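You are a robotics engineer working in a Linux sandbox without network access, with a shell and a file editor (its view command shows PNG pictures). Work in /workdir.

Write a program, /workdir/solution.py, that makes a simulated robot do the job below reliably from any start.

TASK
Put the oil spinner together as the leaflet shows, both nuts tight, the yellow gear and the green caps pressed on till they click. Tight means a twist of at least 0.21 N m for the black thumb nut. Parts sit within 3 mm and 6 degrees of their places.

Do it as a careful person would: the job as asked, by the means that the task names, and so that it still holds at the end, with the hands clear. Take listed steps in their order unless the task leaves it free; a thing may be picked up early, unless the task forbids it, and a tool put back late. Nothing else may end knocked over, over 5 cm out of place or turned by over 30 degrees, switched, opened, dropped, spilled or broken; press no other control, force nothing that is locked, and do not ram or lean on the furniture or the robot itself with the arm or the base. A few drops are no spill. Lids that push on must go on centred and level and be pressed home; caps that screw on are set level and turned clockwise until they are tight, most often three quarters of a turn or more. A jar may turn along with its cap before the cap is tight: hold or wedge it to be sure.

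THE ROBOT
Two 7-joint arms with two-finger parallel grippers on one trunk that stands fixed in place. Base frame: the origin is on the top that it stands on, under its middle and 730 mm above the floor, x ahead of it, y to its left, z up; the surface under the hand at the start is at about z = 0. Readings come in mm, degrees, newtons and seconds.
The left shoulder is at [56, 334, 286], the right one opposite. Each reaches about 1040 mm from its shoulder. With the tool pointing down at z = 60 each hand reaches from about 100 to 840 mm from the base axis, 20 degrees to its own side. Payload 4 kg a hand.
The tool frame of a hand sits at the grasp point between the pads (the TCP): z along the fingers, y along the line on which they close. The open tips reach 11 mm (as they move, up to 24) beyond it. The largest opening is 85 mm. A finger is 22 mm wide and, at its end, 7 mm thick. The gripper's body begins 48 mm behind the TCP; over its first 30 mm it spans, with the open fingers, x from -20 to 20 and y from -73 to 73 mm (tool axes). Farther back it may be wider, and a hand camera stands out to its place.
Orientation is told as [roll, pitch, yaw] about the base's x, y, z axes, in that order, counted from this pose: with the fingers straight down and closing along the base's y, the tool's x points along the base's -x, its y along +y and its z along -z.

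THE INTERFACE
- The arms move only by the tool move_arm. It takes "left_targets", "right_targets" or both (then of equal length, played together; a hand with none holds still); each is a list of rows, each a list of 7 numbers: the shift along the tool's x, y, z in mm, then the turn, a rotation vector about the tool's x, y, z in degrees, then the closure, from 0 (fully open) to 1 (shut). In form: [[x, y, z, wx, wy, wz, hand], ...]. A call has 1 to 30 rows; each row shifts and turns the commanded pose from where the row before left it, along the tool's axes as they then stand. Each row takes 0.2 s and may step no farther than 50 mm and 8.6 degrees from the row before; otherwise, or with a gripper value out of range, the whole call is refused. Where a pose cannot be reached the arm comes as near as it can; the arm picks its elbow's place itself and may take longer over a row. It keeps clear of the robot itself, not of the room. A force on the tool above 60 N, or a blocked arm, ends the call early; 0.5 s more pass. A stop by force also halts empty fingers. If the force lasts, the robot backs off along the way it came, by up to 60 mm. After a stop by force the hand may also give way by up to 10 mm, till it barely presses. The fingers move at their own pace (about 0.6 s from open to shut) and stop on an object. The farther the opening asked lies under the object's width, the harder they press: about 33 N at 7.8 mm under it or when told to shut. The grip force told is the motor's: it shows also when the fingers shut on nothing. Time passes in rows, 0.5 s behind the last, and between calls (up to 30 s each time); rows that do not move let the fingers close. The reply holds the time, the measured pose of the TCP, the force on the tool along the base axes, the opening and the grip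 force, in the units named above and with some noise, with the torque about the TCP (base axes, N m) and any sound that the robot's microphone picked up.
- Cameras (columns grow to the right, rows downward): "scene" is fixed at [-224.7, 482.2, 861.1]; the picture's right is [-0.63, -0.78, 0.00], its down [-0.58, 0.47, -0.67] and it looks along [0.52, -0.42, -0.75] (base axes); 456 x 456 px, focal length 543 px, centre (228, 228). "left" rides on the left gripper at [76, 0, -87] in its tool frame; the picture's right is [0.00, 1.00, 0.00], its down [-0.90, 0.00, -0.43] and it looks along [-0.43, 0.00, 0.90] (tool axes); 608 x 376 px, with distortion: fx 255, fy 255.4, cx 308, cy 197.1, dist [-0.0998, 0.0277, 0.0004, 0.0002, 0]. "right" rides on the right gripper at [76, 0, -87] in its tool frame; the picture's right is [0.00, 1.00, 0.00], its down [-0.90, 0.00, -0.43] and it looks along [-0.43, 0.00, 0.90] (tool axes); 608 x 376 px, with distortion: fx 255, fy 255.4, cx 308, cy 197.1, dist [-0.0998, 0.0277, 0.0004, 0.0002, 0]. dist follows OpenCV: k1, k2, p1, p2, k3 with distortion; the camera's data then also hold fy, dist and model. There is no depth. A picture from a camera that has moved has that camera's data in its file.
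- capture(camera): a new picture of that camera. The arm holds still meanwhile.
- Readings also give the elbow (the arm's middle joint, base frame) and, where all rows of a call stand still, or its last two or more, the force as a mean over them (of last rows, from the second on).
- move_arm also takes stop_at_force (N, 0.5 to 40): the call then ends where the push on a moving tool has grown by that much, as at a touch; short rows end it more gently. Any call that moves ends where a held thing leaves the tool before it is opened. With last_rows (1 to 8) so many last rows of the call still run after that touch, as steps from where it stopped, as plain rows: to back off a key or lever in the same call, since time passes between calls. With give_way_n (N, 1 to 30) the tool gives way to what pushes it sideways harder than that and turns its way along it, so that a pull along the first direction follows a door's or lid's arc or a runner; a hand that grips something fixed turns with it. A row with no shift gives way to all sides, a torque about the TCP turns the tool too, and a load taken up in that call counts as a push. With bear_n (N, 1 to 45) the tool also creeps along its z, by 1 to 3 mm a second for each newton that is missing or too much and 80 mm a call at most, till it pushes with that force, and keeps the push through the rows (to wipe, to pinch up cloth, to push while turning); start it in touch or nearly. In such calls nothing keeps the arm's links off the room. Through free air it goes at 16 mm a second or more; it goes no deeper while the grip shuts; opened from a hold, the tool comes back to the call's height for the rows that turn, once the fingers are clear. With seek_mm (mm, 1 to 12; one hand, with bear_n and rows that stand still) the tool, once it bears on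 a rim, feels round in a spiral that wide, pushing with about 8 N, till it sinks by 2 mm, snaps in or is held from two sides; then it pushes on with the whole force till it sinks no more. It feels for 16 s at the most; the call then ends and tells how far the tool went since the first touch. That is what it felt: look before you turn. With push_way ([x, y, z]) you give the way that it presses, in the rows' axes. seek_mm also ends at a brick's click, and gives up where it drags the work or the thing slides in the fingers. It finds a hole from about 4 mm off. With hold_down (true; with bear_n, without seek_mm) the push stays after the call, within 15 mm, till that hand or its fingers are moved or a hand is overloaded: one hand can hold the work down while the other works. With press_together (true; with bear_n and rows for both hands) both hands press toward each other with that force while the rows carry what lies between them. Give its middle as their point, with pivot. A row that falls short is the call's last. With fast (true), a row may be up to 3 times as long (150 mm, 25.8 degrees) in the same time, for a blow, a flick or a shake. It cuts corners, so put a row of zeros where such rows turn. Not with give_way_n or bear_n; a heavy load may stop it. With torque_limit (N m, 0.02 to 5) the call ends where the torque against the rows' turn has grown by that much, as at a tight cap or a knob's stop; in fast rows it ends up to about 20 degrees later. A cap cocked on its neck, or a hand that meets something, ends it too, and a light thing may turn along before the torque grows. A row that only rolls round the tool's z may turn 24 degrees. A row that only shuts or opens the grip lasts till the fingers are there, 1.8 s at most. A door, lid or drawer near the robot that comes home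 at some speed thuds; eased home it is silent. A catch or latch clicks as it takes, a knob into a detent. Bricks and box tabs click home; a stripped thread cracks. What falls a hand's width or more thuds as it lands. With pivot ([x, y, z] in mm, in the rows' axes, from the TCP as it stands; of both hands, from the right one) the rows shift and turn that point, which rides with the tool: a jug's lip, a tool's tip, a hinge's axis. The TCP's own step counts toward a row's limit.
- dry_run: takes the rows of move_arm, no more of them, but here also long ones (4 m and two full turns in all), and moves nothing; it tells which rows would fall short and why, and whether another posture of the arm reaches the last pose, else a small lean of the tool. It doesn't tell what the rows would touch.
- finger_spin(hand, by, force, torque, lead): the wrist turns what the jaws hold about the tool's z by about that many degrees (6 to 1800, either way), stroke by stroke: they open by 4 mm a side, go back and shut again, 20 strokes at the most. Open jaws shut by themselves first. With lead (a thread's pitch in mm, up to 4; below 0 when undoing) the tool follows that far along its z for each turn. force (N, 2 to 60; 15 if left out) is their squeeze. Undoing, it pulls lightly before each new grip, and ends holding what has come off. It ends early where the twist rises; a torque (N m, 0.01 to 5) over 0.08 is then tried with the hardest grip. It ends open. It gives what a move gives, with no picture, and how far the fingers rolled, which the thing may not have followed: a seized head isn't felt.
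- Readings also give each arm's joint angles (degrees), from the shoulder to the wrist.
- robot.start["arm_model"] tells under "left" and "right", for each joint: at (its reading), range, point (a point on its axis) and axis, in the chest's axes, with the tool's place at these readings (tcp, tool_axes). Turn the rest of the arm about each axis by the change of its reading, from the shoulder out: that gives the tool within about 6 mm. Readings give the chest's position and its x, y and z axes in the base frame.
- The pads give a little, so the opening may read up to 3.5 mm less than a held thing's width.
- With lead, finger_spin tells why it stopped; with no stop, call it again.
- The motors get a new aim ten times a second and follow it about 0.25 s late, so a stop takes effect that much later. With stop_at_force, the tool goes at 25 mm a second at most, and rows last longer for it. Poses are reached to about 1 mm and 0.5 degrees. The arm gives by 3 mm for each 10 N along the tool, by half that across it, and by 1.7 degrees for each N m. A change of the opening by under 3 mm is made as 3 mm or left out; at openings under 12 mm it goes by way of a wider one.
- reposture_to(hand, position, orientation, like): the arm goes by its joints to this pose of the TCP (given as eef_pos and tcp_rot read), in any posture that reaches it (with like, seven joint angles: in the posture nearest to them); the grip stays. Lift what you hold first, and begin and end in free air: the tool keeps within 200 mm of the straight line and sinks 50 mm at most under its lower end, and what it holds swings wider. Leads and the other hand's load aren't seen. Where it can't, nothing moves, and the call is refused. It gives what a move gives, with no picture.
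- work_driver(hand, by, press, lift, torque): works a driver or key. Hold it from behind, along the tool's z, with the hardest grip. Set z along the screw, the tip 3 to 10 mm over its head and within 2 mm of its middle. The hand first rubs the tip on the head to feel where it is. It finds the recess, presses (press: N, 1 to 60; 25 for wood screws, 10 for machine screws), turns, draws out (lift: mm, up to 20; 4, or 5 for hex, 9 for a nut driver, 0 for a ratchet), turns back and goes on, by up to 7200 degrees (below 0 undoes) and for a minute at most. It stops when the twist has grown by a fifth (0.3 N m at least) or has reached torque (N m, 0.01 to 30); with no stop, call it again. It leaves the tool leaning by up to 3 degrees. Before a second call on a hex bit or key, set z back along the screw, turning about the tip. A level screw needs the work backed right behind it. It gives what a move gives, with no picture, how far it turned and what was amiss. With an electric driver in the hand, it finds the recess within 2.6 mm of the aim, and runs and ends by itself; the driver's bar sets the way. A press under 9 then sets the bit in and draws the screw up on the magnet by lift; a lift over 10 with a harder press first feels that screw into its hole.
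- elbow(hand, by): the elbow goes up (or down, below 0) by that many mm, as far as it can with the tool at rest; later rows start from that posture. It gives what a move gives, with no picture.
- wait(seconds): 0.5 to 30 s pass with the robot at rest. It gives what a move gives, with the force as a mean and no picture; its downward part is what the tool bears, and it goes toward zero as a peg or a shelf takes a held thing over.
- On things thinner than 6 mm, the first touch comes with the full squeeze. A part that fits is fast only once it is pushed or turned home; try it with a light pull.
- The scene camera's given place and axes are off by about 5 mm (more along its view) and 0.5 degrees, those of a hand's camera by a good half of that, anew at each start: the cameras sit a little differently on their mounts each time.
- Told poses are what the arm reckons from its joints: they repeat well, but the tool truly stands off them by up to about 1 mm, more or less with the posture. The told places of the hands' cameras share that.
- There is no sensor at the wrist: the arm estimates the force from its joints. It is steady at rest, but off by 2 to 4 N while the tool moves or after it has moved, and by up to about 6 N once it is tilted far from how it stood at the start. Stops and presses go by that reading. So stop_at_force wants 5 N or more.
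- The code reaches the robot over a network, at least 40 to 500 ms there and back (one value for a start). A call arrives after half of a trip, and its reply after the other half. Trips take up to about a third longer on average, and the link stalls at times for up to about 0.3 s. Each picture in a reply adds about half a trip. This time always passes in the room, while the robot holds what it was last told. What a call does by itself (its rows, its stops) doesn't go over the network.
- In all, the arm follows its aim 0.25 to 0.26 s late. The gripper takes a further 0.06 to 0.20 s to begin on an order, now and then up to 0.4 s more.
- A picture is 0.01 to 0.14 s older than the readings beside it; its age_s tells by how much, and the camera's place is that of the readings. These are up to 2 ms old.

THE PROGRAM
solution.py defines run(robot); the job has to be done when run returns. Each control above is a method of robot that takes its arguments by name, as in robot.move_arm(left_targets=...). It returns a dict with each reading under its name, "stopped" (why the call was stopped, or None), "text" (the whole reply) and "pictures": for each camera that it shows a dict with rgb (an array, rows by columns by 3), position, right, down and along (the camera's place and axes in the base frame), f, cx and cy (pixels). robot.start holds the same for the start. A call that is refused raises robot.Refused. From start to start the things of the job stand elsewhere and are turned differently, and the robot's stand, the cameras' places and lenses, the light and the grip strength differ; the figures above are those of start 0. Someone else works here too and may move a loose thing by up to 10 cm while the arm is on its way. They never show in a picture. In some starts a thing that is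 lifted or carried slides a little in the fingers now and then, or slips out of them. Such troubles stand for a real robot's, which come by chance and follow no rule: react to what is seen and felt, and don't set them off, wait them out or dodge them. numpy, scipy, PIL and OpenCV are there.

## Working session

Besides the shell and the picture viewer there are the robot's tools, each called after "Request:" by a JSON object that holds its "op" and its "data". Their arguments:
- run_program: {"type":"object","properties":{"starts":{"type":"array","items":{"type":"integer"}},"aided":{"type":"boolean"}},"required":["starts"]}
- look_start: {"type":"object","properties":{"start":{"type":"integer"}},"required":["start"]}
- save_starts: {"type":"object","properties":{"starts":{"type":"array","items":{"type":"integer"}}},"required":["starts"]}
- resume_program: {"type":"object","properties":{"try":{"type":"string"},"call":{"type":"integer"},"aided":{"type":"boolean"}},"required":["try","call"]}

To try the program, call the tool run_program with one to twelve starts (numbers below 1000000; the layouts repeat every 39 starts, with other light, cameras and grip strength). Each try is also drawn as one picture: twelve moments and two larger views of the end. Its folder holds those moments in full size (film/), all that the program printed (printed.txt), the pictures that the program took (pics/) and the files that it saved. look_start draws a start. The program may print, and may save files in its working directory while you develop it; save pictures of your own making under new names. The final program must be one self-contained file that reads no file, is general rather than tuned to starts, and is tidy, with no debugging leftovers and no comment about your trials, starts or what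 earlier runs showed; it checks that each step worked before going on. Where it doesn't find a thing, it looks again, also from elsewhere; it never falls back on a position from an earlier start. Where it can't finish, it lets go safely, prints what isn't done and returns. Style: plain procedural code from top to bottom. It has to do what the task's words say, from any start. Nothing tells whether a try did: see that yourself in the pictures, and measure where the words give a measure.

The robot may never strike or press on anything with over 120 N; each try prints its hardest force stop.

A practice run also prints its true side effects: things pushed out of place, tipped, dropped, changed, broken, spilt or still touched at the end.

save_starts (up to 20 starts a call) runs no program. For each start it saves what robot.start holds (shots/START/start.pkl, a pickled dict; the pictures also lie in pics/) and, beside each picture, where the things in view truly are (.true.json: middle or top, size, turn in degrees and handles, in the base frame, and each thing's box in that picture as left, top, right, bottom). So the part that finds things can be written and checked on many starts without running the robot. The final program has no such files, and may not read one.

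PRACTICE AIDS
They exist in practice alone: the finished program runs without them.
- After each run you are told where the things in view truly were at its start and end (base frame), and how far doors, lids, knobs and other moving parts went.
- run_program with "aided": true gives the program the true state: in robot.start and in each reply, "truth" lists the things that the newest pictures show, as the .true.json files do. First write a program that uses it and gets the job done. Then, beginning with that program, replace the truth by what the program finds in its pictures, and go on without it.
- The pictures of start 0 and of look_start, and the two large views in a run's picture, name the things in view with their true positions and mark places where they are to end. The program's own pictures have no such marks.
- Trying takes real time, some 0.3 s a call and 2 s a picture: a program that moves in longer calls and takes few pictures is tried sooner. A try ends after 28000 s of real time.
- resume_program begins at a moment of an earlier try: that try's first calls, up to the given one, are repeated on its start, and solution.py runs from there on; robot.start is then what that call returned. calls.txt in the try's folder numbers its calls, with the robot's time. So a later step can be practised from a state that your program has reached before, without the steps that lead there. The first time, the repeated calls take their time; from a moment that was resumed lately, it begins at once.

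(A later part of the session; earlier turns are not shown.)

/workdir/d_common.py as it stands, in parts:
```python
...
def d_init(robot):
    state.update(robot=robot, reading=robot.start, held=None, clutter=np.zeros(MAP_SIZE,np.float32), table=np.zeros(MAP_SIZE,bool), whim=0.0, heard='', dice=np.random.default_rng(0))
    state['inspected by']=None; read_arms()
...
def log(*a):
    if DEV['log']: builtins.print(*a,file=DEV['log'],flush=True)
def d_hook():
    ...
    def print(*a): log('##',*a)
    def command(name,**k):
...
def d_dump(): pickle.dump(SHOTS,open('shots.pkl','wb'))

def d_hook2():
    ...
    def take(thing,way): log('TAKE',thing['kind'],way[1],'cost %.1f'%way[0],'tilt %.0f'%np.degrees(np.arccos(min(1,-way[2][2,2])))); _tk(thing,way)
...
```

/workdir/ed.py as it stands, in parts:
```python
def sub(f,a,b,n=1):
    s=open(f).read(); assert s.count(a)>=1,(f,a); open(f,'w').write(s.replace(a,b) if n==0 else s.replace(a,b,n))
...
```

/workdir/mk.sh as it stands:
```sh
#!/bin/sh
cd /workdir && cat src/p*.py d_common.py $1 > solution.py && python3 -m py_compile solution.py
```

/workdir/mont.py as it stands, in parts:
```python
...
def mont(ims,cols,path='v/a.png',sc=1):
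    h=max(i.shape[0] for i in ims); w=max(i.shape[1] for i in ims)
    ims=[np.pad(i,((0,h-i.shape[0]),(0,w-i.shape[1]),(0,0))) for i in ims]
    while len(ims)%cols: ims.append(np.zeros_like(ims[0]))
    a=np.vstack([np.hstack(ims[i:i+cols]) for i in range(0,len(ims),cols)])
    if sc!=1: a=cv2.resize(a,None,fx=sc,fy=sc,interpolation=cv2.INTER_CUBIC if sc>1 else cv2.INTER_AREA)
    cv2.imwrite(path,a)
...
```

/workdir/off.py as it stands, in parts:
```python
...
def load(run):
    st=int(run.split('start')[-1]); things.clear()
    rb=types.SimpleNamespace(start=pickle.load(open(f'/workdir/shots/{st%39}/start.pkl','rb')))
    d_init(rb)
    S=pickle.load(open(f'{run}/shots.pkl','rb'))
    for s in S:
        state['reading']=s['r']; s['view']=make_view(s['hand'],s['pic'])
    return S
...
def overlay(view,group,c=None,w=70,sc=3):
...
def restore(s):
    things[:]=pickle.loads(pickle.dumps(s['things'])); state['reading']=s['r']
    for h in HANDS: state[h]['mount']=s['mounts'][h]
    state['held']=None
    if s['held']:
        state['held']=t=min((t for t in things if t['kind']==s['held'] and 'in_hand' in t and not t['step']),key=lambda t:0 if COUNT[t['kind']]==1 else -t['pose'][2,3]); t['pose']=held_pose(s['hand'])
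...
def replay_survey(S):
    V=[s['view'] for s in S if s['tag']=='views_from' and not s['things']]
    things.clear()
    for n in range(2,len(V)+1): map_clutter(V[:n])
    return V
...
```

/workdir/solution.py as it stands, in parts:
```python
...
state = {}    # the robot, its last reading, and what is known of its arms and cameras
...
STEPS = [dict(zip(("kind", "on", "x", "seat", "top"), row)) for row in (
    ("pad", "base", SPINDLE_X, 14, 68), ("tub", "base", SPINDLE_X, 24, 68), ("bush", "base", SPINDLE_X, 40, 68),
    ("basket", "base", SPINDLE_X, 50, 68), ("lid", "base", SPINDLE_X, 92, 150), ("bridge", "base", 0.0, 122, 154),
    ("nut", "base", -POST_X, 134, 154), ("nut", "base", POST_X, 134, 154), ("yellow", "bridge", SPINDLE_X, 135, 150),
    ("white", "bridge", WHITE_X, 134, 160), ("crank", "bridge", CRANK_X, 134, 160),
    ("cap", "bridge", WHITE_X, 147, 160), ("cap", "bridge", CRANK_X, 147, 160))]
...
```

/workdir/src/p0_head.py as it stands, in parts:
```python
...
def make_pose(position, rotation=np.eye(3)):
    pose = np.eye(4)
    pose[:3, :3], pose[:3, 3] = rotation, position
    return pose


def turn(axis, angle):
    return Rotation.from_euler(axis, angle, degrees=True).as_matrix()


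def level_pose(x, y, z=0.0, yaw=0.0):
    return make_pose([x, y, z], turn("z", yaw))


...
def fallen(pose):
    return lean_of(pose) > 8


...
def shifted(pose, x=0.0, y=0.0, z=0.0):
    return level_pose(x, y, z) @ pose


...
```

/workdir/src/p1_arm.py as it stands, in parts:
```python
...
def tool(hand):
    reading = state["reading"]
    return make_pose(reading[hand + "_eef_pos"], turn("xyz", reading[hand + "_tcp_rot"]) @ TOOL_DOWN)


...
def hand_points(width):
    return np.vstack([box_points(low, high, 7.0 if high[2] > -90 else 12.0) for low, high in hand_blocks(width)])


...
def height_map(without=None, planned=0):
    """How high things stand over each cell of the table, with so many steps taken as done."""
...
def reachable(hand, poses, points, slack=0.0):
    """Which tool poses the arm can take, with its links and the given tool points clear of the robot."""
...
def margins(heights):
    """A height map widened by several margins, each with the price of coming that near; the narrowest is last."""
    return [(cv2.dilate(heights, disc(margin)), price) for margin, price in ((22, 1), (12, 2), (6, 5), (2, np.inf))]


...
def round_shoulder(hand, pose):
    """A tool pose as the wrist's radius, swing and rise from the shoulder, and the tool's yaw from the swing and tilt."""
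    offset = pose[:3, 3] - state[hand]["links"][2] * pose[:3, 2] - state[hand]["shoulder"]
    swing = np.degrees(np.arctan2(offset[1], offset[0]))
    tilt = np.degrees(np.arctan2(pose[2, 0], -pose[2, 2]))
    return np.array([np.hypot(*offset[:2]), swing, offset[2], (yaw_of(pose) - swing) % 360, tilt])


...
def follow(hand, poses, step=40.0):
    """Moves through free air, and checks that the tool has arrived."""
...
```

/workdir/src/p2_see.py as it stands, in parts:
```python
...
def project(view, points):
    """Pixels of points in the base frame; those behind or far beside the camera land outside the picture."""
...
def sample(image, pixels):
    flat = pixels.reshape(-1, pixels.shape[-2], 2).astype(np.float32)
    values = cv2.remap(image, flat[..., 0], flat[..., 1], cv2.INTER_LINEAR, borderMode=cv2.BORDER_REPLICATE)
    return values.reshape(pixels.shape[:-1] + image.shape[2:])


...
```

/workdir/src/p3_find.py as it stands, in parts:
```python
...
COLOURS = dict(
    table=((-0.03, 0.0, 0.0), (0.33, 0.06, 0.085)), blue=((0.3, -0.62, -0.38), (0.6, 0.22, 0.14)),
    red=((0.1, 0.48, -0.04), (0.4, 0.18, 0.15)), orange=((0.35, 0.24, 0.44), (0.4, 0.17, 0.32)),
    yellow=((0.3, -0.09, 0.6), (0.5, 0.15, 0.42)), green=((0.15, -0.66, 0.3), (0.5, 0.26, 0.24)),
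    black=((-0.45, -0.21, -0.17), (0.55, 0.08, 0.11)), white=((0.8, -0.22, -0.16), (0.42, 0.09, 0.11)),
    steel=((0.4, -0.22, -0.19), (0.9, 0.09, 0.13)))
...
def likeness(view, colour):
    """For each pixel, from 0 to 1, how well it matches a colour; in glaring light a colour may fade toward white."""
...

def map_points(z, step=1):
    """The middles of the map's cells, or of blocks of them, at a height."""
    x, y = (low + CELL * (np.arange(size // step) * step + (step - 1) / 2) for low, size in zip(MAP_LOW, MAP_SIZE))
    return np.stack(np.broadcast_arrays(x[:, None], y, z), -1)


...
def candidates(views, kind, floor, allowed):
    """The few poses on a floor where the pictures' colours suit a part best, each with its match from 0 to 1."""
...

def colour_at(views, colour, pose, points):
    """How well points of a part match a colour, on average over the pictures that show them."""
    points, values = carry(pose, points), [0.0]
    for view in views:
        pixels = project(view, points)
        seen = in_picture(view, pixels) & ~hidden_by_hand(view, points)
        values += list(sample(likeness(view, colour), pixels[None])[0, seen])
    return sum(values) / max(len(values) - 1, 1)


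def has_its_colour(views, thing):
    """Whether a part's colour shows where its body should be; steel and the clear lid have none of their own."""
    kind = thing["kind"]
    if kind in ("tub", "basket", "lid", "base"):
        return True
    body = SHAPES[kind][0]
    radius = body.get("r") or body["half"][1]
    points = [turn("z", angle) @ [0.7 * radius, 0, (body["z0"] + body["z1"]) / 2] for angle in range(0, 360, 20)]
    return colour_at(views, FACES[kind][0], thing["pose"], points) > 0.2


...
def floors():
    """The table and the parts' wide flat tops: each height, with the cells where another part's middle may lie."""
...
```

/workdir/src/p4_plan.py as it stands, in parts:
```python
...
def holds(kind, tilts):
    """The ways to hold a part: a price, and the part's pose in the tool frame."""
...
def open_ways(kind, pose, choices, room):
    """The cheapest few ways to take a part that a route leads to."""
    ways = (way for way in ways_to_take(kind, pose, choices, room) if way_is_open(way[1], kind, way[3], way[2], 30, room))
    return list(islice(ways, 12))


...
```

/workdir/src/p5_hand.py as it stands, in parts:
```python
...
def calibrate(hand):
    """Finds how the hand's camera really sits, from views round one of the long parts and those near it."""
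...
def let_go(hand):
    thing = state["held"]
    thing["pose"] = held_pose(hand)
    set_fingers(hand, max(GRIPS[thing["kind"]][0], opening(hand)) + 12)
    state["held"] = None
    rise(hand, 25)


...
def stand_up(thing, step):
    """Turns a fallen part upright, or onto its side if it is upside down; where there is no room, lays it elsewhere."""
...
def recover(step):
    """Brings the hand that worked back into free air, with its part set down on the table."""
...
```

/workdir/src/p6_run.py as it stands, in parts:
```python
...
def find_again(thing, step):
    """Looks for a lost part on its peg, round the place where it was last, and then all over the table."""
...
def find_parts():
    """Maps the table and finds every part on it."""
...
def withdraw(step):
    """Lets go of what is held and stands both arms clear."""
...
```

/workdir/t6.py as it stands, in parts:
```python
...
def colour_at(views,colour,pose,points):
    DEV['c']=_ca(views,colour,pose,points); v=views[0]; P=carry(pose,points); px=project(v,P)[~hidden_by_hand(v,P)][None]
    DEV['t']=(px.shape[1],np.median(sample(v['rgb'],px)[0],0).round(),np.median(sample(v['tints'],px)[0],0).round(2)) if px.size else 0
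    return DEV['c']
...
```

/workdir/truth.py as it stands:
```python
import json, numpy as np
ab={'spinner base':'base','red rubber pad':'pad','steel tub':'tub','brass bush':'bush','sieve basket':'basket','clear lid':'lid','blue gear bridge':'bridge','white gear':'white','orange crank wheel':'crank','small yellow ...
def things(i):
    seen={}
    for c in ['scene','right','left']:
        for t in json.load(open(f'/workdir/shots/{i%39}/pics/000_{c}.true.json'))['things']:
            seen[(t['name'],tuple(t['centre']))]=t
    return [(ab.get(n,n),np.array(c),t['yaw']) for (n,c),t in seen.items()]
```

```bash
cd /workdir; cat d_common.py x1.py x4.py ed.py rep.py t6.py off.py
```

```text
# ---- dev only
import pickle, time, builtins
AB={'spinner base':'base','red rubber pad':'pad','steel tub':'tub','brass bush':'bush','sieve basket':'basket','clear lid':'lid','blue gear bridge':'bridge','white gear':'white','orange crank wheel':'crank','small yellow gear':'yellow','black thumb nut':'nut','green axle cap':'cap','leaflet':'leaf'}
SHOTS=[]; DEV=dict(log=None,n=0)
def d_init(robot):
    state.update(robot=robot, reading=robot.start, held=None, clutter=np.zeros(MAP_SIZE,np.float32), table=np.zeros(MAP_SIZE,bool), whim=0.0, heard='', dice=np.random.default_rng(0))
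    state['inspected by']=None; read_arms()
def d_truth(tr):
    for t in tr:
        k=AB.get(t['name'])
        if k in SHAPES:
            p=level_pose(t['centre'][0],t['centre'][1],t['foot_top_z'][0],t['yaw'])
            if not any(x['kind']==k and (COUNT[k]==1 or apart(x['pose'],p)<5) for x in things): things.append(dict(kind=k,pose=p,step=None,lost=False,fast=False))
        elif k=='leaf': state['leaf']=t['centre']
def d_stub(lx,ly):
    X,Y=np.meshgrid(MAP_LOW[0]+CELL*np.arange(MAP_SIZE[0]),MAP_LOW[1]+CELL*np.arange(MAP_SIZE[1]),indexing='ij')
    dx=lx-634; room=(X>-110+dx)&(X<745+dx)&(Y<ly+510)&(Y>ly-1190)
    ob=(X>lx-112)&(abs(Y-ly)<215)|(Y<ly-440)&(X>200+dx)
    inside=cv2.distanceTransform((ob|~room).astype(np.uint8),cv2.DIST_L2,5)*CELL
    state['clutter']=np.select([~room,inside>0],[WALL,np.minimum(60+1.8*inside,270)]).astype(np.float32); state['table']=(inside==0)&~under_robot()
def log(*a):
    if DEV['log']: builtins.print(*a,file=DEV['log'],flush=True)
def d_hook():
    global command, look, print
    DEV['log']=open('log.txt','w'); _command=command; _look=look
    def print(*a): log('##',*a)
    def command(name,**k):
        import sys
        r=_command(name,**k); DEV['n']+=1; DEV['last']=r
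        h=k.get('hand') or ('left' if 'left_targets' in k else 'right')
        f=sys._getframe(1); st=[]
        while f and len(st)<4: st.append(f.f_code.co_name); f=f.f_back
        st=[s for s in st if s not in('send_rows','look','_look')]
        if name!='capture':
            extra=[l for l in r['text'].split('\n') if not l.startswith(('t:','left_','right_','chest')) and 'joints allow' not in l]
            if (extra and st[0]!='raise_elbow') or st[0] not in('follow','raise_elbow','reposture') and not(st[0]=='set_fingers' and r[h+'_grasp_force']<3 and not state['held']):
                log(DEV['n'],'t%.0f'%r['t'],'/'.join(st[:2]),h[0],r[h+'_eef_pos'],'F',r[h+'_force'],'op',r[h+'_opening'],r[h+'_grasp_force'],('z=%.1f'%held_pose(h)[2,3] if state['held'] else ''),[e.replace('the force on the tool changed by as much as was asked; the commanded pose now lies on the row\'s line, as far along as the tool got','FORCE')[:200] for e in extra] or '')
        return r
    def look(cam):
        import sys
        v=_look(cam); r=DEV['last']; tag=sys._getframe(1).f_code.co_name
        SHOTS.append(dict(tag=tag,n=DEV['n'],hand=cam,pic=r['pictures'][cam],r={k:x for k,x in state['reading'].items() if k not in('pictures','text','arm_model','truth')},truth=r.get('truth'),things=pickle.loads(pickle.dumps(things)),held=state['held'] and state['held']['kind'],mounts={h:state[h]['mount'].copy() for h in HANDS}))
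        if state['held'] and r.get('truth'):
            k=state['held']['kind']; p=held_pose(cam)
            c=[t for t in r['truth'] if AB.get(t['name'])==k]
            if c:
                t=min(c,key=lambda t:np.hypot(*(t['centre'][:2]-p[:2,3])))
                log('     true-believed',k,((np.array([*t['centre'][:2],t['foot_top_z'][0]])-p[:3,3])@tool(cam)[:3,:3]).round(1),'tilt',t['tilt'])
        return v
def d_dump(): pickle.dump(SHOTS,open('shots.pkl','wb'))

def d_hook2():
    global on_peg, check_hold, inspect, refine_fit, do_step, colour_at, take, matches, how_it_lies, set_down
    _sh,_ch,_in,_rf,_ds,_ca,_tk,_bm,_hl,_sd=on_peg,check_hold,inspect,refine_fit,do_step,colour_at,take,matches,how_it_lies,set_down
    def refine_fit(views,group,*a,**k):
        _rf(views,group,*a,**k); DEV['fit'].append((group[0]['pose'].copy(),group[0]['support']))
    def colour_at(*a):
        DEV['col']=_ca(*a); return DEV['col']
    def tr(kind,pose):
        c=[t for s in SHOTS[-25:] for t in (s['truth'] or []) if AB.get(t['name'])==kind]
        if COUNT[kind]==2: c=sorted(c[::-1][:8 if len(SHOTS)>45 else None],key=lambda t:np.hypot(*(t['centre'][:2]-pose[:2,3])))[:1]
        return [(t['centre'][:2],t['foot_top_z'][0],t['yaw'],t['tilt']) for t in c[-1:]]
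    def on_peg(views,thing,step):
        DEV['fit']=[]; DEV['col']=-1; ok=_sh(views,thing,step)
        log('   HOME',thing['kind'],ok,thing['pose'][2,3].round(1),[(round(s,2),(p[:3,3]-seat_pose(step)[:3,3]).round(1).tolist()) for p,s in DEV['fit']],'col %.2f'%DEV['col'],tr(thing['kind'],thing['pose'])); return ok
    def check_hold(hand,view):
        p0=held_pose(hand); DEV['fit']=[]; DEV['col']=-1; R=tool(hand)[:3,:3]
        try: _ch(hand,view)
        finally: log('     seen-believed',[(round(s,2),((p[:3,3]-p0[:3,3])@R).round(1).tolist()) for p,s in DEV['fit']],'used',((held_pose(hand)[:3,3]-p0[:3,3])@R).round(1),'col %.2f'%DEV['col'])
    def inspect(hand,x):
        v=_in(hand,x); log('   INSPECT',hand,[(t['pose'][:2,3].round(1).tolist(),round(yaw_of(t['pose']),2),round(t['support'],2)) for t in things if t['kind']=='base' or t['kind']=='bridge' and t['step']]); return v
    def matches(views,kind,places):
        m=_bm(views,kind,places); s,p=(m+[(0,np.eye(4))])[0]
        log('LOCATE',kind,'%.2f'%s,p[:3,3].round().tolist(),round(yaw_of(p)),tr(kind,p),[round(float(x[0]),2) for x in m[1:3]]); return m
    def how_it_lies(views,kind,pose):
        b=_hl(views,kind,pose); DEV['col']=-1; has_its_colour(views,b)
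        log('## LIES',kind,len(views),'lean %.0f sup %.2f ev %.0f col %.2f'%(lean_of(b['pose']),b['support'],b['evidence'],DEV['col']),b['pose'][:3,3].round().tolist(),tr(kind,b['pose'])); return b
    def set_down(hand,pose): log('PUT',pose[:3,3].round().tolist(),'lean %.0f'%lean_of(pose)); _sd(hand,pose)
    def do_step(step): log('== STEP',step['kind']); _ds(step)
    def take(thing,way): log('TAKE',thing['kind'],way[1],'cost %.1f'%way[0],'tilt %.0f'%np.degrees(np.arccos(min(1,-way[2][2,2])))); _tk(thing,way)
    DEV['fit']=[]
_run=run
def run(robot):
    d_hook(); d_hook2()
    try: _run(robot)
    except Exception as e:
        import traceback; log('CRASH',traceback.format_exc()[-900:])
    finally: d_dump()
def run(robot):
    d_hook(); d_hook2(); things.clear(); d_init(robot); state['mapped']=False
    rng=np.random.default_rng(int(abs(robot.start['left_eef_pos'][0])*10))
    try:
        find_parts()
        for thing in [t for t in things if t['kind'] in ('cap','yellow','nut','bush','white','crank')]:
            try:
                room=margins(height_map(thing))
                ways=[w for w in ways_to_take(thing['kind'],thing['pose'],(-25,25),room) if way_is_open(w[1],thing['kind'],w[3],w[2],30,room)]
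                if not ways: continue
                h=ways[0][1]; calibrate(h); take(thing,ways[0])
                T=tool(h); t0=round_shoulder(h,T)[4]
                follow(h,[shifted(T,z=60)])
                G=shifted(T,z=rng.uniform(20,70))@make_pose([0,0,0],turn('y',-np.sign(t0)*rng.uniform(45,80)))
                if not reachable(h,G[None],hand_points(30),1.0)[0]: G=shifted(T,z=120)
                follow(h,[G]); let_go(h); command('wait',seconds=3)
                thing['pose']=level_pose(*thing['pose'][:2,3])
                v=views_from(h,[view_pose(h,np.append(thing['pose'][:2,3],250),yaw_of(tool(h)))])
                c=[t for t in DEV['last']['truth'] if AB.get(t['name'])==thing['kind']]
                t=min(c,key=lambda t:np.hypot(*(t['centre'][:2]-thing['pose'][:2,3])))
                thing['pose']=level_pose(*t['centre'][:2]); log('## DROPPED',thing['kind'],t,len(SHOTS))
                for hh in (75,150):
                    n=len(SHOTS)
                    views_from(h,[view_pose(h,np.append(thing['pose'][:2,3],hh),yaw_of(tool(h))+y,100) for y in (0,120,240)])
                    for s in SHOTS[n:]: s['tag']='close'; s['of']=(things.index(thing) if 0 else [x is thing for x in things].index(True),hh,t)
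            except Trouble as e:
                log('##',e); state['held']=None
    except Exception as e:
        import traceback; log('CRASH',traceback.format_exc()[-900:])
    finally: d_dump()
def sub(f,a,b,n=1):
    s=open(f).read(); assert s.count(a)>=1,(f,a); open(f,'w').write(s.replace(a,b) if n==0 else s.replace(a,b,n))
def cut(f,a,b,new):
    s=open(f).read(); i=s.index(a); j=s.index(b,i) if b else len(s); open(f,'w').write(s[:i]+new+s[j:])
p0,p1,p2,p3,p4,p5,p6=['/workdir/src/'+x for x in('p0_head.py','p1_arm.py','p2_see.py','p3_find.py','p4_plan.py','p5_hand.py','p6_run.py')]
import sys,re,glob
# short report of runs
for d in sorted(sum((glob.glob('/workdir/runs/'+a+'*') for a in sys.argv[1:]),[])):
    try: L=open(d+'/log.txt').read().split('\n')
    except Exception: continue
    print('=====',d.split('/')[-1]); kind=''; tb=None; takes=[]
    for i,l in enumerate(L):
        if l.startswith('== STEP'): kind=l.split()[-1]
        if l.startswith('TAKE'):
            w=l.split(); takes.append(w[1][:3]+':'+w[2][0]+w[4].split('.')[0]+('/t'+w[6] if w[6]!='0' else ''))
        if l.startswith(('##','CRASH')): print('  ',i,l[:170])
        if l.startswith('LOCATE'):
            m=re.match(r'LOCATE (\w+) ([\d.]+) \[(.*?), (.*?), (.*?)\] (\S+) \[(.*)\] \[',l)
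            tr=re.findall(r'-?[\d.]+',m[7]); e=((float(m[3])-float(tr[0]))**2+(float(m[4])-float(tr[1]))**2)**.5 if tr else -1
            if float(m[2])<0.45 or e>7 or takes: print('  ',i,l[:130])
        if 'true-believed' in l: tb=[float(x) for x in re.search(r'\[(.*)\]',l)[1].split()]; tl=l.split()[-1]; tk=l.split()[1]
        if 'seen-believed' in l:
            u=[float(x) for x in re.search(r'used \[(.*)\]',l)[1].split()]; sup=max([float(x) for x in re.findall(r'\(([\d.]+),',l)] or [0])
            if any(u) or sup<0.45 or tb and (max(map(abs,tb))>2.5 or float(tl)>4 and tk not in('x',) and '/t' not in takes[-1]): print('  ',i,'hold',takes[-1],'true',tb,tb and tl,'used',u,'sup',sup)
            tb=None
        if 'INSPECT' in l and min(float(x) for x in re.findall(r'([\d.]+)\)',l))<0.52: print('  ',i,l.strip())
        if 'slide_on/put_on' in l or 'make_fast' in l or 'thud' in l or 'follow' in l and 'stopped' in l: print('  ',i,kind,re.sub(r'F \[.*?\] ','',l)[:170])
        if 'HOME' in l:
            sup=max(float(x) for x in re.findall(r'\(([\d.]+),',l)); col=float(re.search(r'col (\S+)',l)[1])
            if sup<0.45 or 'False' in l or col<0.4: print('  ',i,l.strip()[:190])
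    print('  ',' '.join(takes))
exec(open('off.py').read())
R=[]
_ca=colour_at
def colour_at(views,colour,pose,points):
    DEV['c']=_ca(views,colour,pose,points); v=views[0]; P=carry(pose,points); px=project(v,P)[~hidden_by_hand(v,P)][None]
    DEV['t']=(px.shape[1],np.median(sample(v['rgb'],px)[0],0).round(),np.median(sample(v['tints'],px)[0],0).round(2)) if px.size else 0
    return DEV['c']
ims=[]
for run in sorted(glob.glob('runs/02[23]*')):
  S=load(run); V=[s['view'] for s in S if s['tag']=='views_from' and not s['things']]
  things.clear()
  for n in (2,4,len(V)): map_clutter(V[:n])
  for s in S:
    if s['held'] and s['held'] not in('tub','basket','lid'):
        restore(s); has_its_colour([s['view']],state['held'])
        if DEV['c']<0.3: print(s['held'],run[5:],s['n'],'%.2f'%DEV['c'],DEV['t']); ims.append(lab(overlay(s['view'],[],c=np.array([308,220]),w=50,sc=2),s['n']))
mont(ims,8)
# offline harness
import glob,pickle,sys,types
import numpy as np, cv2
from mont import mont, lab
np.set_printoptions(suppress=True,precision=2,linewidth=170)
import os
for f in sorted(glob.glob('/workdir/src/p*.py'))+['/workdir/d_common.py']: exec(compile(open(f).read(),f,'exec'))
import truth as TR
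def load(run):
    st=int(run.split('start')[-1]); things.clear()
    rb=types.SimpleNamespace(start=pickle.load(open(f'/workdir/shots/{st%39}/start.pkl','rb')))
    d_init(rb)
    S=pickle.load(open(f'{run}/shots.pkl','rb'))
    for s in S:
        state['reading']=s['r']; s['view']=make_view(s['hand'],s['pic'])
    return S
def truth_things(S):
    things.clear()
    for s in S:
        if s.get('truth'): d_truth(s['truth'])
    for t in things: t['true']=t['pose'].copy()
def overlay(view,group,c=None,w=70,sc=3):
    if c is None: c=project(view,carry(group[0]['pose'],[0,0,8.]))
    M=np.array([[sc,0,(w-c[0])*sc],[0,sc,(w-c[1])*sc]],float)
    im=cv2.warpAffine(view['rgb'][...,::-1].astype(np.uint8),M,(2*w*sc,2*w*sc),flags=cv2.INTER_CUBIC)
    for t in group:
        s=scan_edges(view,t,3)
        if s:
            for p in s['pixels']: cv2.circle(im,tuple(np.round((M@[*p,1])*16).astype(int)),14,(0,255,0) if t['kind']!='cap' else (255,0,255),-1,cv2.LINE_AA,4)
    return im

def restore(s):
    things[:]=pickle.loads(pickle.dumps(s['things'])); state['reading']=s['r']
    for h in HANDS: state[h]['mount']=s['mounts'][h]
    state['held']=None
    if s['held']:
        state['held']=t=min((t for t in things if t['kind']==s['held'] and 'in_hand' in t and not t['step']),key=lambda t:0 if COUNT[t['kind']]==1 else -t['pose'][2,3]); t['pose']=held_pose(s['hand'])
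def true_of(s,kind): return [(t['centre'],t['foot_top_z'],t['yaw'],t['tilt']) for t in s['truth'] if AB.get(t['name'])==kind]
def replay_survey(S):
    V=[s['view'] for s in S if s['tag']=='views_from' and not s['things']]
    things.clear()
    for n in range(2,len(V)+1): map_clutter(V[:n])
    return V
def map_image(V=[]):
    H=height_map(); im=cv2.applyColorMap(np.clip(H*0.9,0,255).astype(np.uint8),cv2.COLORMAP_JET); im[H==0]=255; im[H>800]=90
    for v in V:
        i,j=cells(v['tool'][:3,3]); a,b=cells(eye_pose(v)[:3,3]); cv2.circle(im,(int(j),int(i)),6,(0,0,0),-1); cv2.line(im,(int(j),int(i)),(int(b),int(a)),(0,0,0),2)
    return im[::-1,::-1][60:,:]
```

```bash
cd /workdir; cat > /tmp/e.py <<'EOF'
from ed import *
sub(p3,'''def map_points(z, step=1):''','''def likeness_in_shade(view, colour):
    """The same, but any pixel of a strong colour's hue matches it, however dark it is."""
    match, white = likeness(view, colour), np.array(COLOURS["white"][0][1:])
    if colour in ("black", "white"):
        return match
    ratio = (view["tints"][..., 1:] - white) @ [1, 1j] / ((COLOURS[colour][0][1:] - white) @ [1, 1j])
    return np.maximum(match, (ratio.real > 0.55) & (abs(np.angle(ratio, deg=True)) < 28))


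def map_points(z, step=1):''')
sub(p3,'def colour_at(views, colour, pose, points):','def colour_at(views, colour, pose, points, match=likeness):')
sub(p3,'sample(likeness(view, colour), pixels[None])[0, seen]','sample(match(view, colour), pixels[None])[0, seen]')
sub(p3,'thing["pose"], points) > 0.2','thing["pose"], points, likeness_in_shade) > 0.2')
EOF
python3 /tmp/e.py; sed -i 's/def colour_at(views,colour,pose,points):/def colour_at(views,colour,pose,points,*a):/; s/_ca(views,colour,pose,points)/_ca(views,colour,pose,points,*a)/; s/<0.3: print/<0.6: print/' t6.py; time python3 t6.py
```

```text
nut 022_start3 411 0.57 (18, array([25., 23., 23.], dtype=float32), array([-0.99, -0.17, -0.11], dtype=float32))
nut 022_start3 444 0.60 (18, array([34., 34., 36.], dtype=float32), array([-0.85, -0.15, -0.11], dtype=float32))
nut 023_start3 449 0.53 (18, array([22., 22., 22.], dtype=float32), array([-1.05, -0.2 , -0.09], dtype=float32))
bridge 023_start5 113 0.56 (18, array([ 88., 101., 116.], dtype=float32), array([ 0.09, -0.37, -0.26], dtype=float32))
white 023_start5 585 0.52 (18, array([134., 124., 115.], dtype=float32), array([ 0.21, -0.18, -0.09], dtype=float32))
cap 023_start5 688 0.03 (18, array([149., 144., 142.], dtype=float32), array([ 0.44, -0.14, -0.07], dtype=float32))
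white 023_start6 515 0.49 (18, array([105.,  97.,  85.], dtype=float32), array([ 0.4 , -0.18, -0.05], dtype=float32))
white 023_start6 534 0.54 (18, array([101.,  99.,  95.], dtype=float32), array([ 0.32, -0.2 , -0.07], dtype=float32))
bush 023_start8 223 0.53 (18, array([177., 166., 134.], dtype=float32), array([ 0.76, -0.14,  0.07], dtype=float32))
real	0m54.602s
user	0m47.855s
sys	0m4.662s
```

```bash
cd /workdir; cat > x5.py <<'EOF'
def run(robot):
    d_hook(); d_hook2(); things.clear(); d_init(robot); state['mapped']=False
    rng=np.random.default_rng(int(abs(robot.start['left_eef_pos'][0])*10))
    try:
        find_parts()
        for thing in [t for t in things if t['kind'] in ('cap','yellow','nut','bush','white','crank')]:
            step=next(s for s in STEPS if s['kind']==thing['kind'])
            try:
                room=margins(height_map(thing))
                ways=open_ways(thing['kind'],thing['pose'],holds(thing['kind'],(-25,25)),room)
                if not ways: continue
                h=ways[0][1]; calibrate(h); take(thing,ways[0])
                T=tool(h); t0=round_shoulder(h,T)[4]
                follow(h,[shifted(T,z=60)])
                G=shifted(T,z=rng.uniform(20,70))@make_pose([0,0,0],turn('y',-np.sign(t0)*rng.uniform(45,80)))
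                if not reachable(h,G[None],hand_points(30),1.0)[0]: G=shifted(T,z=120)
                follow(h,[G]); let_go(h); command('wait',seconds=3)
                thing['pose']=level_pose(*thing['pose'][:2,3]); thing['lost']=True
                print('DROPPED',thing['kind'])
            except Trouble as e:
                print('dropping',e); recover(step)
            for attempt in range(4):
                try:
                    state['whim']=attempt
                    if attempt: recover(step)
                    if thing['lost']: find_again(thing,None)
                    for _ in range(4):
                        if fallen(thing['pose']): stand_up(thing,step)
                    if not fallen(thing['pose']): print('UPRIGHT',thing['kind']); break
                except Trouble as e:
                    print(e)
            state['whim']=0
        withdraw(STEPS[0])
    except Exception as e:
        import traceback; log('CRASH',traceback.format_exc()[-900:])
    finally: d_dump()
EOF
./mk.sh x5.py
```

```text
(no output)
```

Request:
{"op": "run_program", "data": {"starts": [0,1], "aided": true}}

```text
start 0: the program ran to its end; ended at 1007 s after 589 calls; force stops 0; side effects: none; picture: runs/025_start0/film.png
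truly, at the start (base frame, mm): spinner base middle [312.0, 24.0, 77.0], turned -89.0 degrees; red rubber pad middle [222.0, -201.0, 5.0], turned 47.0 degrees; steel tub middle [297.0, 314.0, 37.0], turned 72.0 degrees; brass bush middle [200.0, -94.0, 5.0], turned -28.0 degrees; sieve basket middle [486.0, 345.0, 50.0], turned 106.0 degrees; clear lid middle [431.0, -299.0, 13.0], turned 8.0 degrees; blue gear bridge middle [409.0, 18.0, 19.0], turned -90.0 degrees; white gear middle [140.0, 57.0, 6.0], turned -161.0 degrees; orange crank wheel middle [200.0, -327.0, 23.0], turned 20.0 degrees; small yellow gear middle [492.0, 63.0, 12.0], turned -114.0 degrees; black thumb nut middle [153.0, 178.0, 8.0], turned -109.0 degrees; black thumb nut middle [452.0, 196.0, 8.0], turned -67.0 degrees; green axle cap middle [218.0, 117.0, 9.0], turned -2.0 degrees; green axle cap middle [498.0, -91.0, 9.0], turned 94.0 degrees; leaflet middle [634.0, 10.0, 133.0], turned -90.0 degrees
truly, at the end (base frame, mm): spinner base middle [312.0, 24.0, 77.0], turned -89.0 degrees; red rubber pad middle [222.0, -201.0, 5.0], turned 47.0 degrees; steel tub middle [297.0, 314.0, 37.0], turned 72.0 degrees; brass bush middle [207.0, -125.0, 10.0], turned 3.0 degrees; sieve basket middle [486.0, 345.0, 50.0], turned 106.0 degrees; clear lid middle [431.0, -299.0, 13.0], turned 8.0 degrees; blue gear bridge middle [409.0, 18.0, 19.0], turned -90.0 degrees; white gear middle [154.0, 70.0, 6.0], turned 79.0 degrees; orange crank wheel middle [176.0, -329.0, 23.0], turned 26.0 degrees; green axle cap middle [133.0, -86.0, 9.0], turned -9.0 degrees; green axle cap middle [496.0, -91.0, 9.0], turned 102.0 degrees

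start 1: the program ran to its end; ended at 1369 s after 761 calls; force stops 0; side effects: none; picture: runs/025_start1/film.png
truly, at the start (base frame, mm): spinner base middle [286.0, 187.0, 77.0], turned -86.0 degrees; red rubber pad middle [324.0, -53.0, 5.0], turned -48.0 degrees; steel tub middle [203.0, 516.0, 37.0], turned -113.0 degrees; brass bush middle [355.0, -146.0, 5.0], turned 141.0 degrees; sieve basket middle [554.0, 513.0, 50.0], turned 103.0 degrees; clear lid middle [509.0, -97.0, 13.0], turned 172.0 degrees; blue gear bridge middle [405.0, 322.0, 19.0], turned -86.0 degrees; white gear middle [167.0, 63.0, 6.0], turned 115.0 degrees; orange crank wheel middle [218.0, -27.0, 23.0], turned -76.0 degrees; small yellow gear middle [460.0, 20.0, 12.0], turned -84.0 degrees; black thumb nut middle [467.0, 382.0, 8.0], turned 82.0 degrees; black thumb nut middle [487.0, 200.0, 8.0], turned -128.0 degrees; green axle cap middle [487.0, 305.0, 9.0], turned 143.0 degrees; green axle cap middle [427.0, 129.0, 9.0], turned 117.0 degrees; leaflet middle [634.0, 210.0, 133.0], turned -90.0 degrees; pink fried cracker middle [346.0, -280.0, 38.0], turned -90.0 degrees
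truly, at the end (base frame, mm): spinner base middle [286.0, 187.0, 77.0], turned -86.0 degrees; red rubber pad middle [324.0, -53.0, 5.0], turned -48.0 degrees; steel tub middle [203.0, 516.0, 37.0], turned -113.0 degrees; brass bush middle [241.0, -113.0, 5.0], turned 22.0 degrees; sieve basket middle [554.0, 513.0, 50.0], turned 103.0 degrees; clear lid middle [509.0, -97.0, 13.0], turned 172.0 degrees; blue gear bridge middle [405.0, 322.0, 19.0], turned -86.0 degrees; white gear middle [162.0, 60.0, 6.0], turned 131.0 degrees; orange crank wheel middle [102.0, -41.0, 23.0], turned -6.0 degrees; small yellow gear middle [443.0, 37.0, 12.0], turned -2.0 degrees; black thumb nut middle [428.0, 373.0, 11.0], turned 87.0 degrees; black thumb nut middle [486.0, 200.0, 8.0], turned -128.0 degrees; green axle cap middle [348.0, 611.0, 9.0], turned 20.0 degrees; green axle cap middle [443.0, 108.0, 9.0], turned -15.0 degrees
```

```bash
cd /workdir; for d in runs/025*; do echo == $d; grep -E "^(##|CRASH|PUT|TAKE|LOCATE)|seen-bel|true-bel" $d/log.txt | tail -n +15 | cut -c1-200; done
```

```text
== runs/025_start0
TAKE crank right cost 10.5 tilt 25
     true-believed crank [-0.   0.2 -0.2] tilt 0
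     seen-believed [(np.float64(0.73), [0.9, -0.0, -1.4]), (np.float64(0.63), [0.1, -0.0, -0.4]), (np.float64(0.33), [0.4, 0.2, 6.7])] used [0. 0. 0.] col 0.83
## DROPPED crank
LOCATE crank 0.83 [173.0, -330.0, 0.0] 25 [([176.0, -329.0], 0.0, 26.0, 0)] [0.06, 0.06]
## LIES crank 2 lean 0 sup 0.71 ev 78 col 0.94 [177.0, -328.0, 0.0] [([176.0, -329.0], 0.0, 26.0, 0)]
## UPRIGHT crank
TAKE white left cost 10.1 tilt 25
     true-believed white [ 0.6 -0.2 -0.6] tilt 0
     seen-believed [(np.float64(0.8), [-0.3, -0.0, -0.1]), (np.float64(0.8), [-1.4, -0.1, 1.2]), (np.float64(0.15), [0.6, 0.0, 9.6])] used [0. 0. 0.] col 0.38
## DROPPED white
LOCATE white 0.92 [155.0, 71.0, -0.0] 0 [([154.0, 70.0], 0.0, 79.0, 180)] [0.23, 0.15]
## LIES white 3 lean 0 sup 0.68 ev 64 col 0.89 [155.0, 70.0, -0.0] [([154.0, 70.0], 0.0, 79.0, 180)]
## UPRIGHT white
TAKE bush left cost 10.0 tilt 25
     true-believed bush [-1.1 -0.2  0.5] tilt 1
     seen-believed [(np.float64(0.8), [-0.4, -0.1, -0.4]), (np.float64(0.41), [0.3, 0.0, 4.5]), (np.float64(0.4), [-0.8, -0.0, 6.3])] used [0. 0. 0.] col 0.99
## DROPPED bush
LOCATE bush 0.16 [174.0, -344.0, 12.0] 0 [([207.0, -125.0], -4.0, 3.0, 90)] [0.15, 0.14]
## LIES bush 3 lean 49 sup 0.24 ev -39 col 0.75 [168.0, -334.0, 23.0] [([207.0, -125.0], -4.0, 3.0, 90)]
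## LIES bush 1 lean 46 sup 0.41 ev -1 col 0.83 [160.0, -317.0, 18.0] [([207.0, -125.0], -4.0, 3.0, 90)]
## LIES bush 3 lean 0 sup 0.58 ev 13 col 1.00 [494.0, 63.0, 0.0] [([207.0, -125.0], -4.0, 3.0, 90)]
## UPRIGHT bush
TAKE yellow left cost 18.3 tilt 25
     true-believed yellow [ 1.3 -0.2 -0.9] tilt 0
     seen-believed [(np.float64(0.59), [-0.4, -0.1, 0.2]), (np.float64(0.59), [-1.4, -0.2, 1.4]), (np.float64(0.28), [-0.3, -0.0, 7.1])] used [0. 0. 0.] col 1.00
## DROPPED yellow
LOCATE yellow 0.69 [516.0, 106.0, -0.0] 0 [([516.0, 105.0], 0.0, -90.0, 0)] [0.22, 0.15]
## LIES yellow 3 lean 0 sup 0.56 ev 34 col 1.00 [516.0, 106.0, -0.0] [([516.0, 105.0], 0.0, -90.0, 0)]
## UPRIGHT yellow
TAKE nut left cost 10.0 tilt 25
## dropping the thumb nut is not where it was
LOCATE nut 0.93 [245.0, 218.0, -0.0] 0 [([244.0, 218.0], 0.0, -106.0, 0)] [0.16, 0.14]
## LIES nut 3 lean 0 sup 0.66 ev 39 col 0.88 [244.0, 217.0, -0.0] [([244.0, 218.0], 0.0, -106.0, 0)]
## UPRIGHT nut
TAKE nut right cost 10.1 tilt 25
     true-believed nut [1.4 0.8 1.1] tilt 0
     seen-believed [(np.float64(0.58), [0.3, -0.0, -0.1]), (np.float64(0.56), [-0.4, 0.0, 1.4]), (np.float64(0.43), [-1.2, -0.0, 6.7])] used [0. 0. 0.] col 0.99
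## DROPPED nut
LOCATE nut 0.90 [453.0, 196.0, -0.0] 0 [([453.0, 195.0], 0.0, -57.0, 0)] [0.24, 0.18]
## LIES nut 3 lean 0 sup 0.57 ev 30 col 0.99 [453.0, 195.0, -0.0] [([453.0, 195.0], 0.0, -57.0, 0)]
## UPRIGHT nut
TAKE cap left cost 10.4 tilt 25
     true-believed cap [ 1.8  0.  -1.2] tilt 0
     seen-believed [(np.float64(0.79), [-0.6, 0.0, 1.2]), (np.float64(0.8), [-1.2, 0.0, 2.1]), (np.float64(0.23), [-0.6, 0.0, 6.7])] used [0. 0. 0.] col 1.00
## DROPPED cap
LOCATE cap 0.77 [497.0, -90.0, -0.0] 0 [([497.0, -91.0], 31.0, 94.0, 0)] [0.19, 0.1]
## LIES cap 3 lean 0 sup 0.62 ev 19 col 1.00 [497.0, -90.0, -0.0] [([496.0, -91.0], 0.0, 102.0, 0)]
## UPRIGHT cap
TAKE cap right cost 11.0 tilt 25
     true-believed cap [0.3 0.5 0.6] tilt 1
     seen-believed [(np.float64(0.68), [-0.2, 0.2, 1.1]), (np.float64(0.72), [-1.1, 0.2, 2.7]), (np.float64(0.61), [-2.1, 0.2, 4.2])] used [0. 0. 0.] col 1.00
## DROPPED cap
LOCATE cap 0.69 [113.0, 134.0, 0.0] 0 [([113.0, 135.0], -3.0, 70.0, 88)] [0.09, 0.08]
## LIES cap 3 lean 90 sup 0.60 ev 29 col 1.00 [121.0, 132.0, 8.0] [([113.0, 135.0], -3.0, 70.0, 88)]
TAKE cap right cost 0.9 tilt 90
     true-believed cap [ 8.6  1.2 10.1] tilt 88
     seen-believed [(np.float64(0.77), [-0.4, 0.2, 0.3]), (np.float64(0.79), [-1.2, 0.2, 1.6]), (np.float64(0.75), [-2.1, 0.2, 3.1])] used [0. 0. 0.] col 1.00
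PUT [55.0, 159.0, 8.0] lean 90
## LIES cap 3 lean 90 sup 0.58 ev 22 col 1.00 [55.0, 159.0, 8.0] [([63.0, 155.0], -3.0, -127.0, 88)]
TAKE cap left cost 11.9 tilt 60
     true-believed cap [12.1  0.1  4.4] tilt 88
     seen-believed [(np.float64(0.65), [-1.2, 0.0, -1.1]), (np.float64(0.68), [-2.2, -0.0, 0.6]), (np.float64(0.35), [-0.1, -0.0, 7.8])] used [0. 0. 0.] col 0.88
PUT [132.0, -84.0, 0.0] lean 0
## LIES cap 3 lean 0 sup 0.62 ev 20 col 1.00 [134.0, -86.0, 0.0] [([133.0, -86.0], 0.0, -9.0, 0)]
## UPRIGHT cap
== runs/025_start1
TAKE crank right cost 10.6 tilt 25
     true-believed crank [0.3 0.2 0.9] tilt 0
     seen-believed [(np.float64(0.73), [-0.3, 0.3, 0.4]), (np.float64(0.74), [-1.0, 0.3, 1.3]), (np.float64(0.25), [-0.3, 0.2, 6.7])] used [0. 0. 0.] col 1.00
## DROPPED crank
LOCATE crank 0.69 [154.0, 25.0, 0.0] -48 [([153.0, 21.0], -2.0, -44.0, 12)] [0.06, 0.06]
## LIES crank 3 lean 13 sup 0.73 ev 123 col 0.89 [155.0, 26.0, 7.0] [([153.0, 21.0], -2.0, -44.0, 12)]
TAKE crank left cost 5.7 tilt 12
     true-believed crank [3.3 6.7 7.6] tilt 12
     seen-believed [(np.float64(0.66), [0.6, 0.1, -0.6]), (np.float64(0.63), [0.2, 0.1, -0.0]), (np.float64(0.37), [0.4, 0.1, 5.9])] used [0. 0. 0.] col 0.61
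PUT [178.0, -84.0, 0.0] lean 0
## LIES crank 3 lean 0 sup 0.76 ev 135 col 0.95 [177.0, -84.0, 0.0] [([176.0, -84.0], 0.0, -1.0, 0)]
## UPRIGHT crank
TAKE white left cost 10.0 tilt 25
     true-believed white [ 0.2 -0.2  0.6] tilt 0
     seen-believed [(np.float64(0.81), [-0.4, -0.4, 0.2]), (np.float64(0.81), [-1.4, -0.3, 1.5]), (np.float64(0.23), [0.7, -0.0, 9.5])] used [0. 0. 0.] col 0.39
## DROPPED white
LOCATE white 0.95 [162.0, 60.0, -0.0] 0 [([162.0, 60.0], 0.0, 131.0, 0)] [0.18, 0.15]
## LIES white 3 lean 0 sup 0.74 ev 79 col 0.99 [162.0, 60.0, -0.0] [([162.0, 60.0], 0.0, 131.0, 0)]
## UPRIGHT white
TAKE bush left cost 10.0 tilt 25
     true-believed bush [-0.9  0.6 -0.1] tilt 0
     seen-believed [(np.float64(0.79), [-0.3, -0.2, -0.5]), (np.float64(0.78), [-1.1, -0.2, 0.5]), (np.float64(0.29), [0.8, 0.0, 8.9])] used [0. 0. 0.] col 1.00
## dropping the left hand did not arrive (stopped in row 1 (left hand): the held thing left the tool; the commanded pose is now the measured one)
LOCATE bush 0.84 [241.0, -113.0, -0.0] 0 [([241.0, -113.0], 0.0, 22.0, 180)] [0.1, 0.09]
## LIES bush 3 lean 0 sup 0.78 ev 73 col 1.00 [241.0, -113.0, -0.0] [([241.0, -113.0], 0.0, 22.0, 180)]
## UPRIGHT bush
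TAKE yellow right cost 10.2 tilt 25
     true-believed yellow [ 1.   0.2 -0.9] tilt 0
     seen-believed [(np.float64(0.6), [0.0, 0.1, -0.1]), (np.float64(0.59), [-0.8, 0.2, 0.9]), (np.float64(0.27), [-0.2, -0.1, 7.6])] used [0. 0. 0.] col 1.00
## DROPPED yellow
LOCATE yellow 0.21 [464.0, 12.0, 0.0] 0 [([464.0, 13.0], 0.0, 116.0, 180)] [0.17, 0.09]
## LIES yellow 3 lean 180 sup 0.73 ev 72 col 1.00 [464.0, 13.0, 24.0] [([464.0, 13.0], 0.0, 116.0, 180)]
TAKE yellow left cost 5.9 tilt 140
     true-believed yellow [16.  -0.2 17.3] tilt 180
     seen-believed [(np.float64(0.77), [0.3, -0.4, -0.8]), (np.float64(0.53), [-1.7, -0.3, 4.0]), (np.float64(0.44), [-1.5, -0.2, 5.3])] used [0. 0. 0.] col 1.00
PUT [444.0, 28.0, 12.0] lean 90
## LIES yellow 3 lean 90 sup 0.66 ev 61 col 1.00 [440.0, 29.0, 12.0] [([439.0, 40.0], -4.0, 0.0, 90)]
TAKE yellow right cost 6.2 tilt 60
     true-believed yellow [16.9 -0.4  6.6] tilt 90
     seen-believed [(np.float64(0.65), [-0.8, 0.0, -1.0]), (np.float64(0.4), [-0.2, -0.0, 2.8]), (np.float64(0.4), [0.5, 0.0, 8.4])] used [0. 0. 0.] col 1.00
PUT [444.0, 36.0, 0.0] lean 0
## LIES yellow 3 lean 0 sup 0.59 ev 40 col 1.00 [444.0, 36.0, 0.0] [([443.0, 37.0], 0.0, -2.0, 0)]
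## UPRIGHT yellow
TAKE nut right cost 10.3 tilt 25
     true-believed nut [-0.7 -0.7  1.4] tilt 2
     seen-believed [(np.float64(0.55), [-0.0, -0.1, -0.3]), (np.float64(0.45), [-0.5, -0.1, 3.9]), (np.float64(0.46), [-1.5, -0.1, 5.6])] used [0. 0. 0.] col 0.93
## DROPPED nut
LOCATE nut 0.88 [486.0, 201.0, -0.0] 0 [([486.0, 200.0], 0.0, -128.0, 0)] [0.35, 0.27]
## LIES nut 3 lean 0 sup 0.61 ev 40 col 0.99 [486.0, 201.0, -0.0] [([486.0, 200.0], 0.0, -128.0, 0)]
## UPRIGHT nut
TAKE nut left cost 10.6 tilt 25
     true-believed nut [ 0.   0.1 -0.2] tilt 1
     seen-believed [(np.float64(0.58), [0.0, 0.1, -0.2]), (np.float64(0.38), [0.2, -0.0, 4.8]), (np.float64(0.38), [-0.9, 0.0, 6.5])] used [0. 0. 0.] col 0.87
## DROPPED nut
LOCATE nut 0.57 [433.0, 374.0, -0.0] 0 [([428.0, 373.0], -6.0, 87.0, 30)] [0.36, 0.13]
## LIES nut 3 lean 30 sup 0.66 ev 53 col 0.91 [425.0, 372.0, 4.0] [([428.0, 373.0], -6.0, 87.0, 30)]
## no hand can take the fallen thumb nut
## no hand can take the fallen thumb nut
## no hand can take the fallen thumb nut
## no hand can take the fallen thumb nut
TAKE cap left cost 10.2 tilt 25
     true-believed cap [-0.4  0.5  0.1] tilt 0
     seen-believed [(np.float64(0.71), [0.0, 0.0, 0.1]), (np.float64(0.71), [-0.9, 0.0, 1.7]), (np.float64(0.27), [-0.4, -0.0, 7.0])] used [0. 0. 0.] col 1.00
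## DROPPED cap
LOCATE cap 0.88 [449.0, 316.0, 0.0] 0 [([448.0, 316.0], -2.0, 91.0, 90)] [0.1, 0.06]
## LIES cap 3 lean 90 sup 0.65 ev 32 col 1.00 [457.0, 316.0, 8.0] [([448.0, 316.0], -2.0, 91.0, 90)]
TAKE cap left cost 1.5 tilt 90
     true-believed cap [-8.   0.1 10.4] tilt 88
     seen-believed [(np.float64(0.8), [-0.5, 0.2, 1.3]), (np.float64(0.81), [-1.1, 0.2, 2.2]), (np.float64(0.4), [-1.1, 0.0, 6.5])] used [0. 0. 0.] col 0.96
PUT [390.0, 588.0, 8.0] lean 90
## LIES cap 3 lean 90 sup 0.61 ev 27 col 1.00 [391.0, 587.0, 8.0] [([399.0, 587.0], -3.0, -95.0, 88)]
TAKE cap left cost 11.3 tilt 60
     true-believed cap [11.2 -0.2  5.8] tilt 88
     seen-believed [(np.float64(0.76), [-1.0, -0.1, -0.1]), (np.float64(0.8), [-2.0, -0.1, 1.3]), (np.float64(0.3), [0.4, 0.0, 8.8])] used [0. 0. 0.] col 0.84
PUT [348.0, 612.0, 0.0] lean 0
## LIES cap 3 lean 0 sup 0.69 ev 27 col 1.00 [348.0, 611.0, 0.0] [([348.0, 611.0], 0.0, 20.0, 0)]
## UPRIGHT cap
TAKE cap left cost 10.1 tilt 25
     true-believed cap [ 0.3  0.5 -0.1] tilt 1
     seen-believed [(np.float64(0.73), [-0.4, -0.1, -0.1]), (np.float64(0.73), [-1.1, -0.1, 1.0]), (np.float64(0.26), [0.3, 0.0, 8.7])] used [0. 0. 0.] col 0.89
## DROPPED cap
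## the left hand did not arrive (out of reach)
LOCATE cap 0.80 [405.0, 120.0, 0.0] 0 [([403.0, 121.0], -2.0, -47.0, 90)] [0.2, 0.06]
## LIES cap 3 lean 90 sup 0.61 ev 26 col 1.00 [398.0, 115.0, 8.0] [([403.0, 121.0], -2.0, -47.0, 90)]
TAKE cap left cost 12.8 tilt 60
     true-believed cap [11.6  0.6  5. ] tilt 92
     seen-believed [(np.float64(0.74), [-0.5, 0.2, -0.9]), (np.float64(0.68), [-1.6, 0.2, 1.4]), (np.float64(0.25), [0.4, 0.0, 8.8])] used [0. 0. 0.] col 0.87
PUT [444.0, 108.0, 0.0] lean 0
## LIES cap 3 lean 0 sup 0.64 ev 23 col 1.00 [444.0, 108.0, 0.0] [([443.0, 108.0], 0.0, -15.0, 0)]
## UPRIGHT cap
```

```bash
cd /workdir; cat mont.py; cat > t8.py <<'EOF'
exec(open('off.py').read())
ims=[]
S=load('runs/025_start0')
i=[k for k,s in enumerate(S) if s['held']=='bush'][0]
for s in S[i+1:i+4]:
    restore(s); ims.append(overlay(s['view'],[],c=project(s['view'],np.array([207,-125,10.])),w=50,sc=3))
V=[s['view'] for s in S[i+1:i+4]]
replay_survey(S); restore(S[i+1])
for f,a in floors(): print(f,[(round(m,2),p[:3,3].round().tolist()) for m,p in candidates(V,'bush',f,a)])
S=load('runs/025_start1')
i=[k for k,s in enumerate(S) if s['held']=='nut'][-1]
for s in S[i+4:i+7]:
    restore(s); ims.append(overlay(s['view'],[],c=project(s['view'],np.array([428,373,10.])),w=75,sc=2))
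mont(ims,3)
EOF
python3 t8.py
```

```text
import pickle,sys,cv2,numpy as np
def mont(ims,cols,path='v/a.png',sc=1):
    h=max(i.shape[0] for i in ims); w=max(i.shape[1] for i in ims)
    ims=[np.pad(i,((0,h-i.shape[0]),(0,w-i.shape[1]),(0,0))) for i in ims]
    while len(ims)%cols: ims.append(np.zeros_like(ims[0]))
    a=np.vstack([np.hstack(ims[i:i+cols]) for i in range(0,len(ims),cols)])
    if sc!=1: a=cv2.resize(a,None,fx=sc,fy=sc,interpolation=cv2.INTER_CUBIC if sc>1 else cv2.INTER_AREA)
    cv2.imwrite(path,a)
def lab(im,s):
    im=np.ascontiguousarray(im); cv2.putText(im,str(s),(3,14),0,0.5,(0,255,255),1); return im
0.0 [(0.48, [506.0, 68.0, 0.0]), (0.38, [288.0, -494.0, 0.0]), (0.35, [206.0, -126.0, 0.0])]
3.000000238418579 []
3.0000009536743164 [(0.18, [294.0, 292.0, 3.0])]
9.500001907348633 [(0.15, [364.0, -296.0, 10.0]), (0.14, [366.0, -276.0, 10.0]), (0.13, [366.0, -316.0, 10.0])]
10.0 []
11.999998092651367 []
12.0 [(0.54, [174.0, -344.0, 12.0]), (0.49, [160.0, -316.0, 12.0]), (0.33, [154.0, -336.0, 12.0])]
14.000006675720215 []
```

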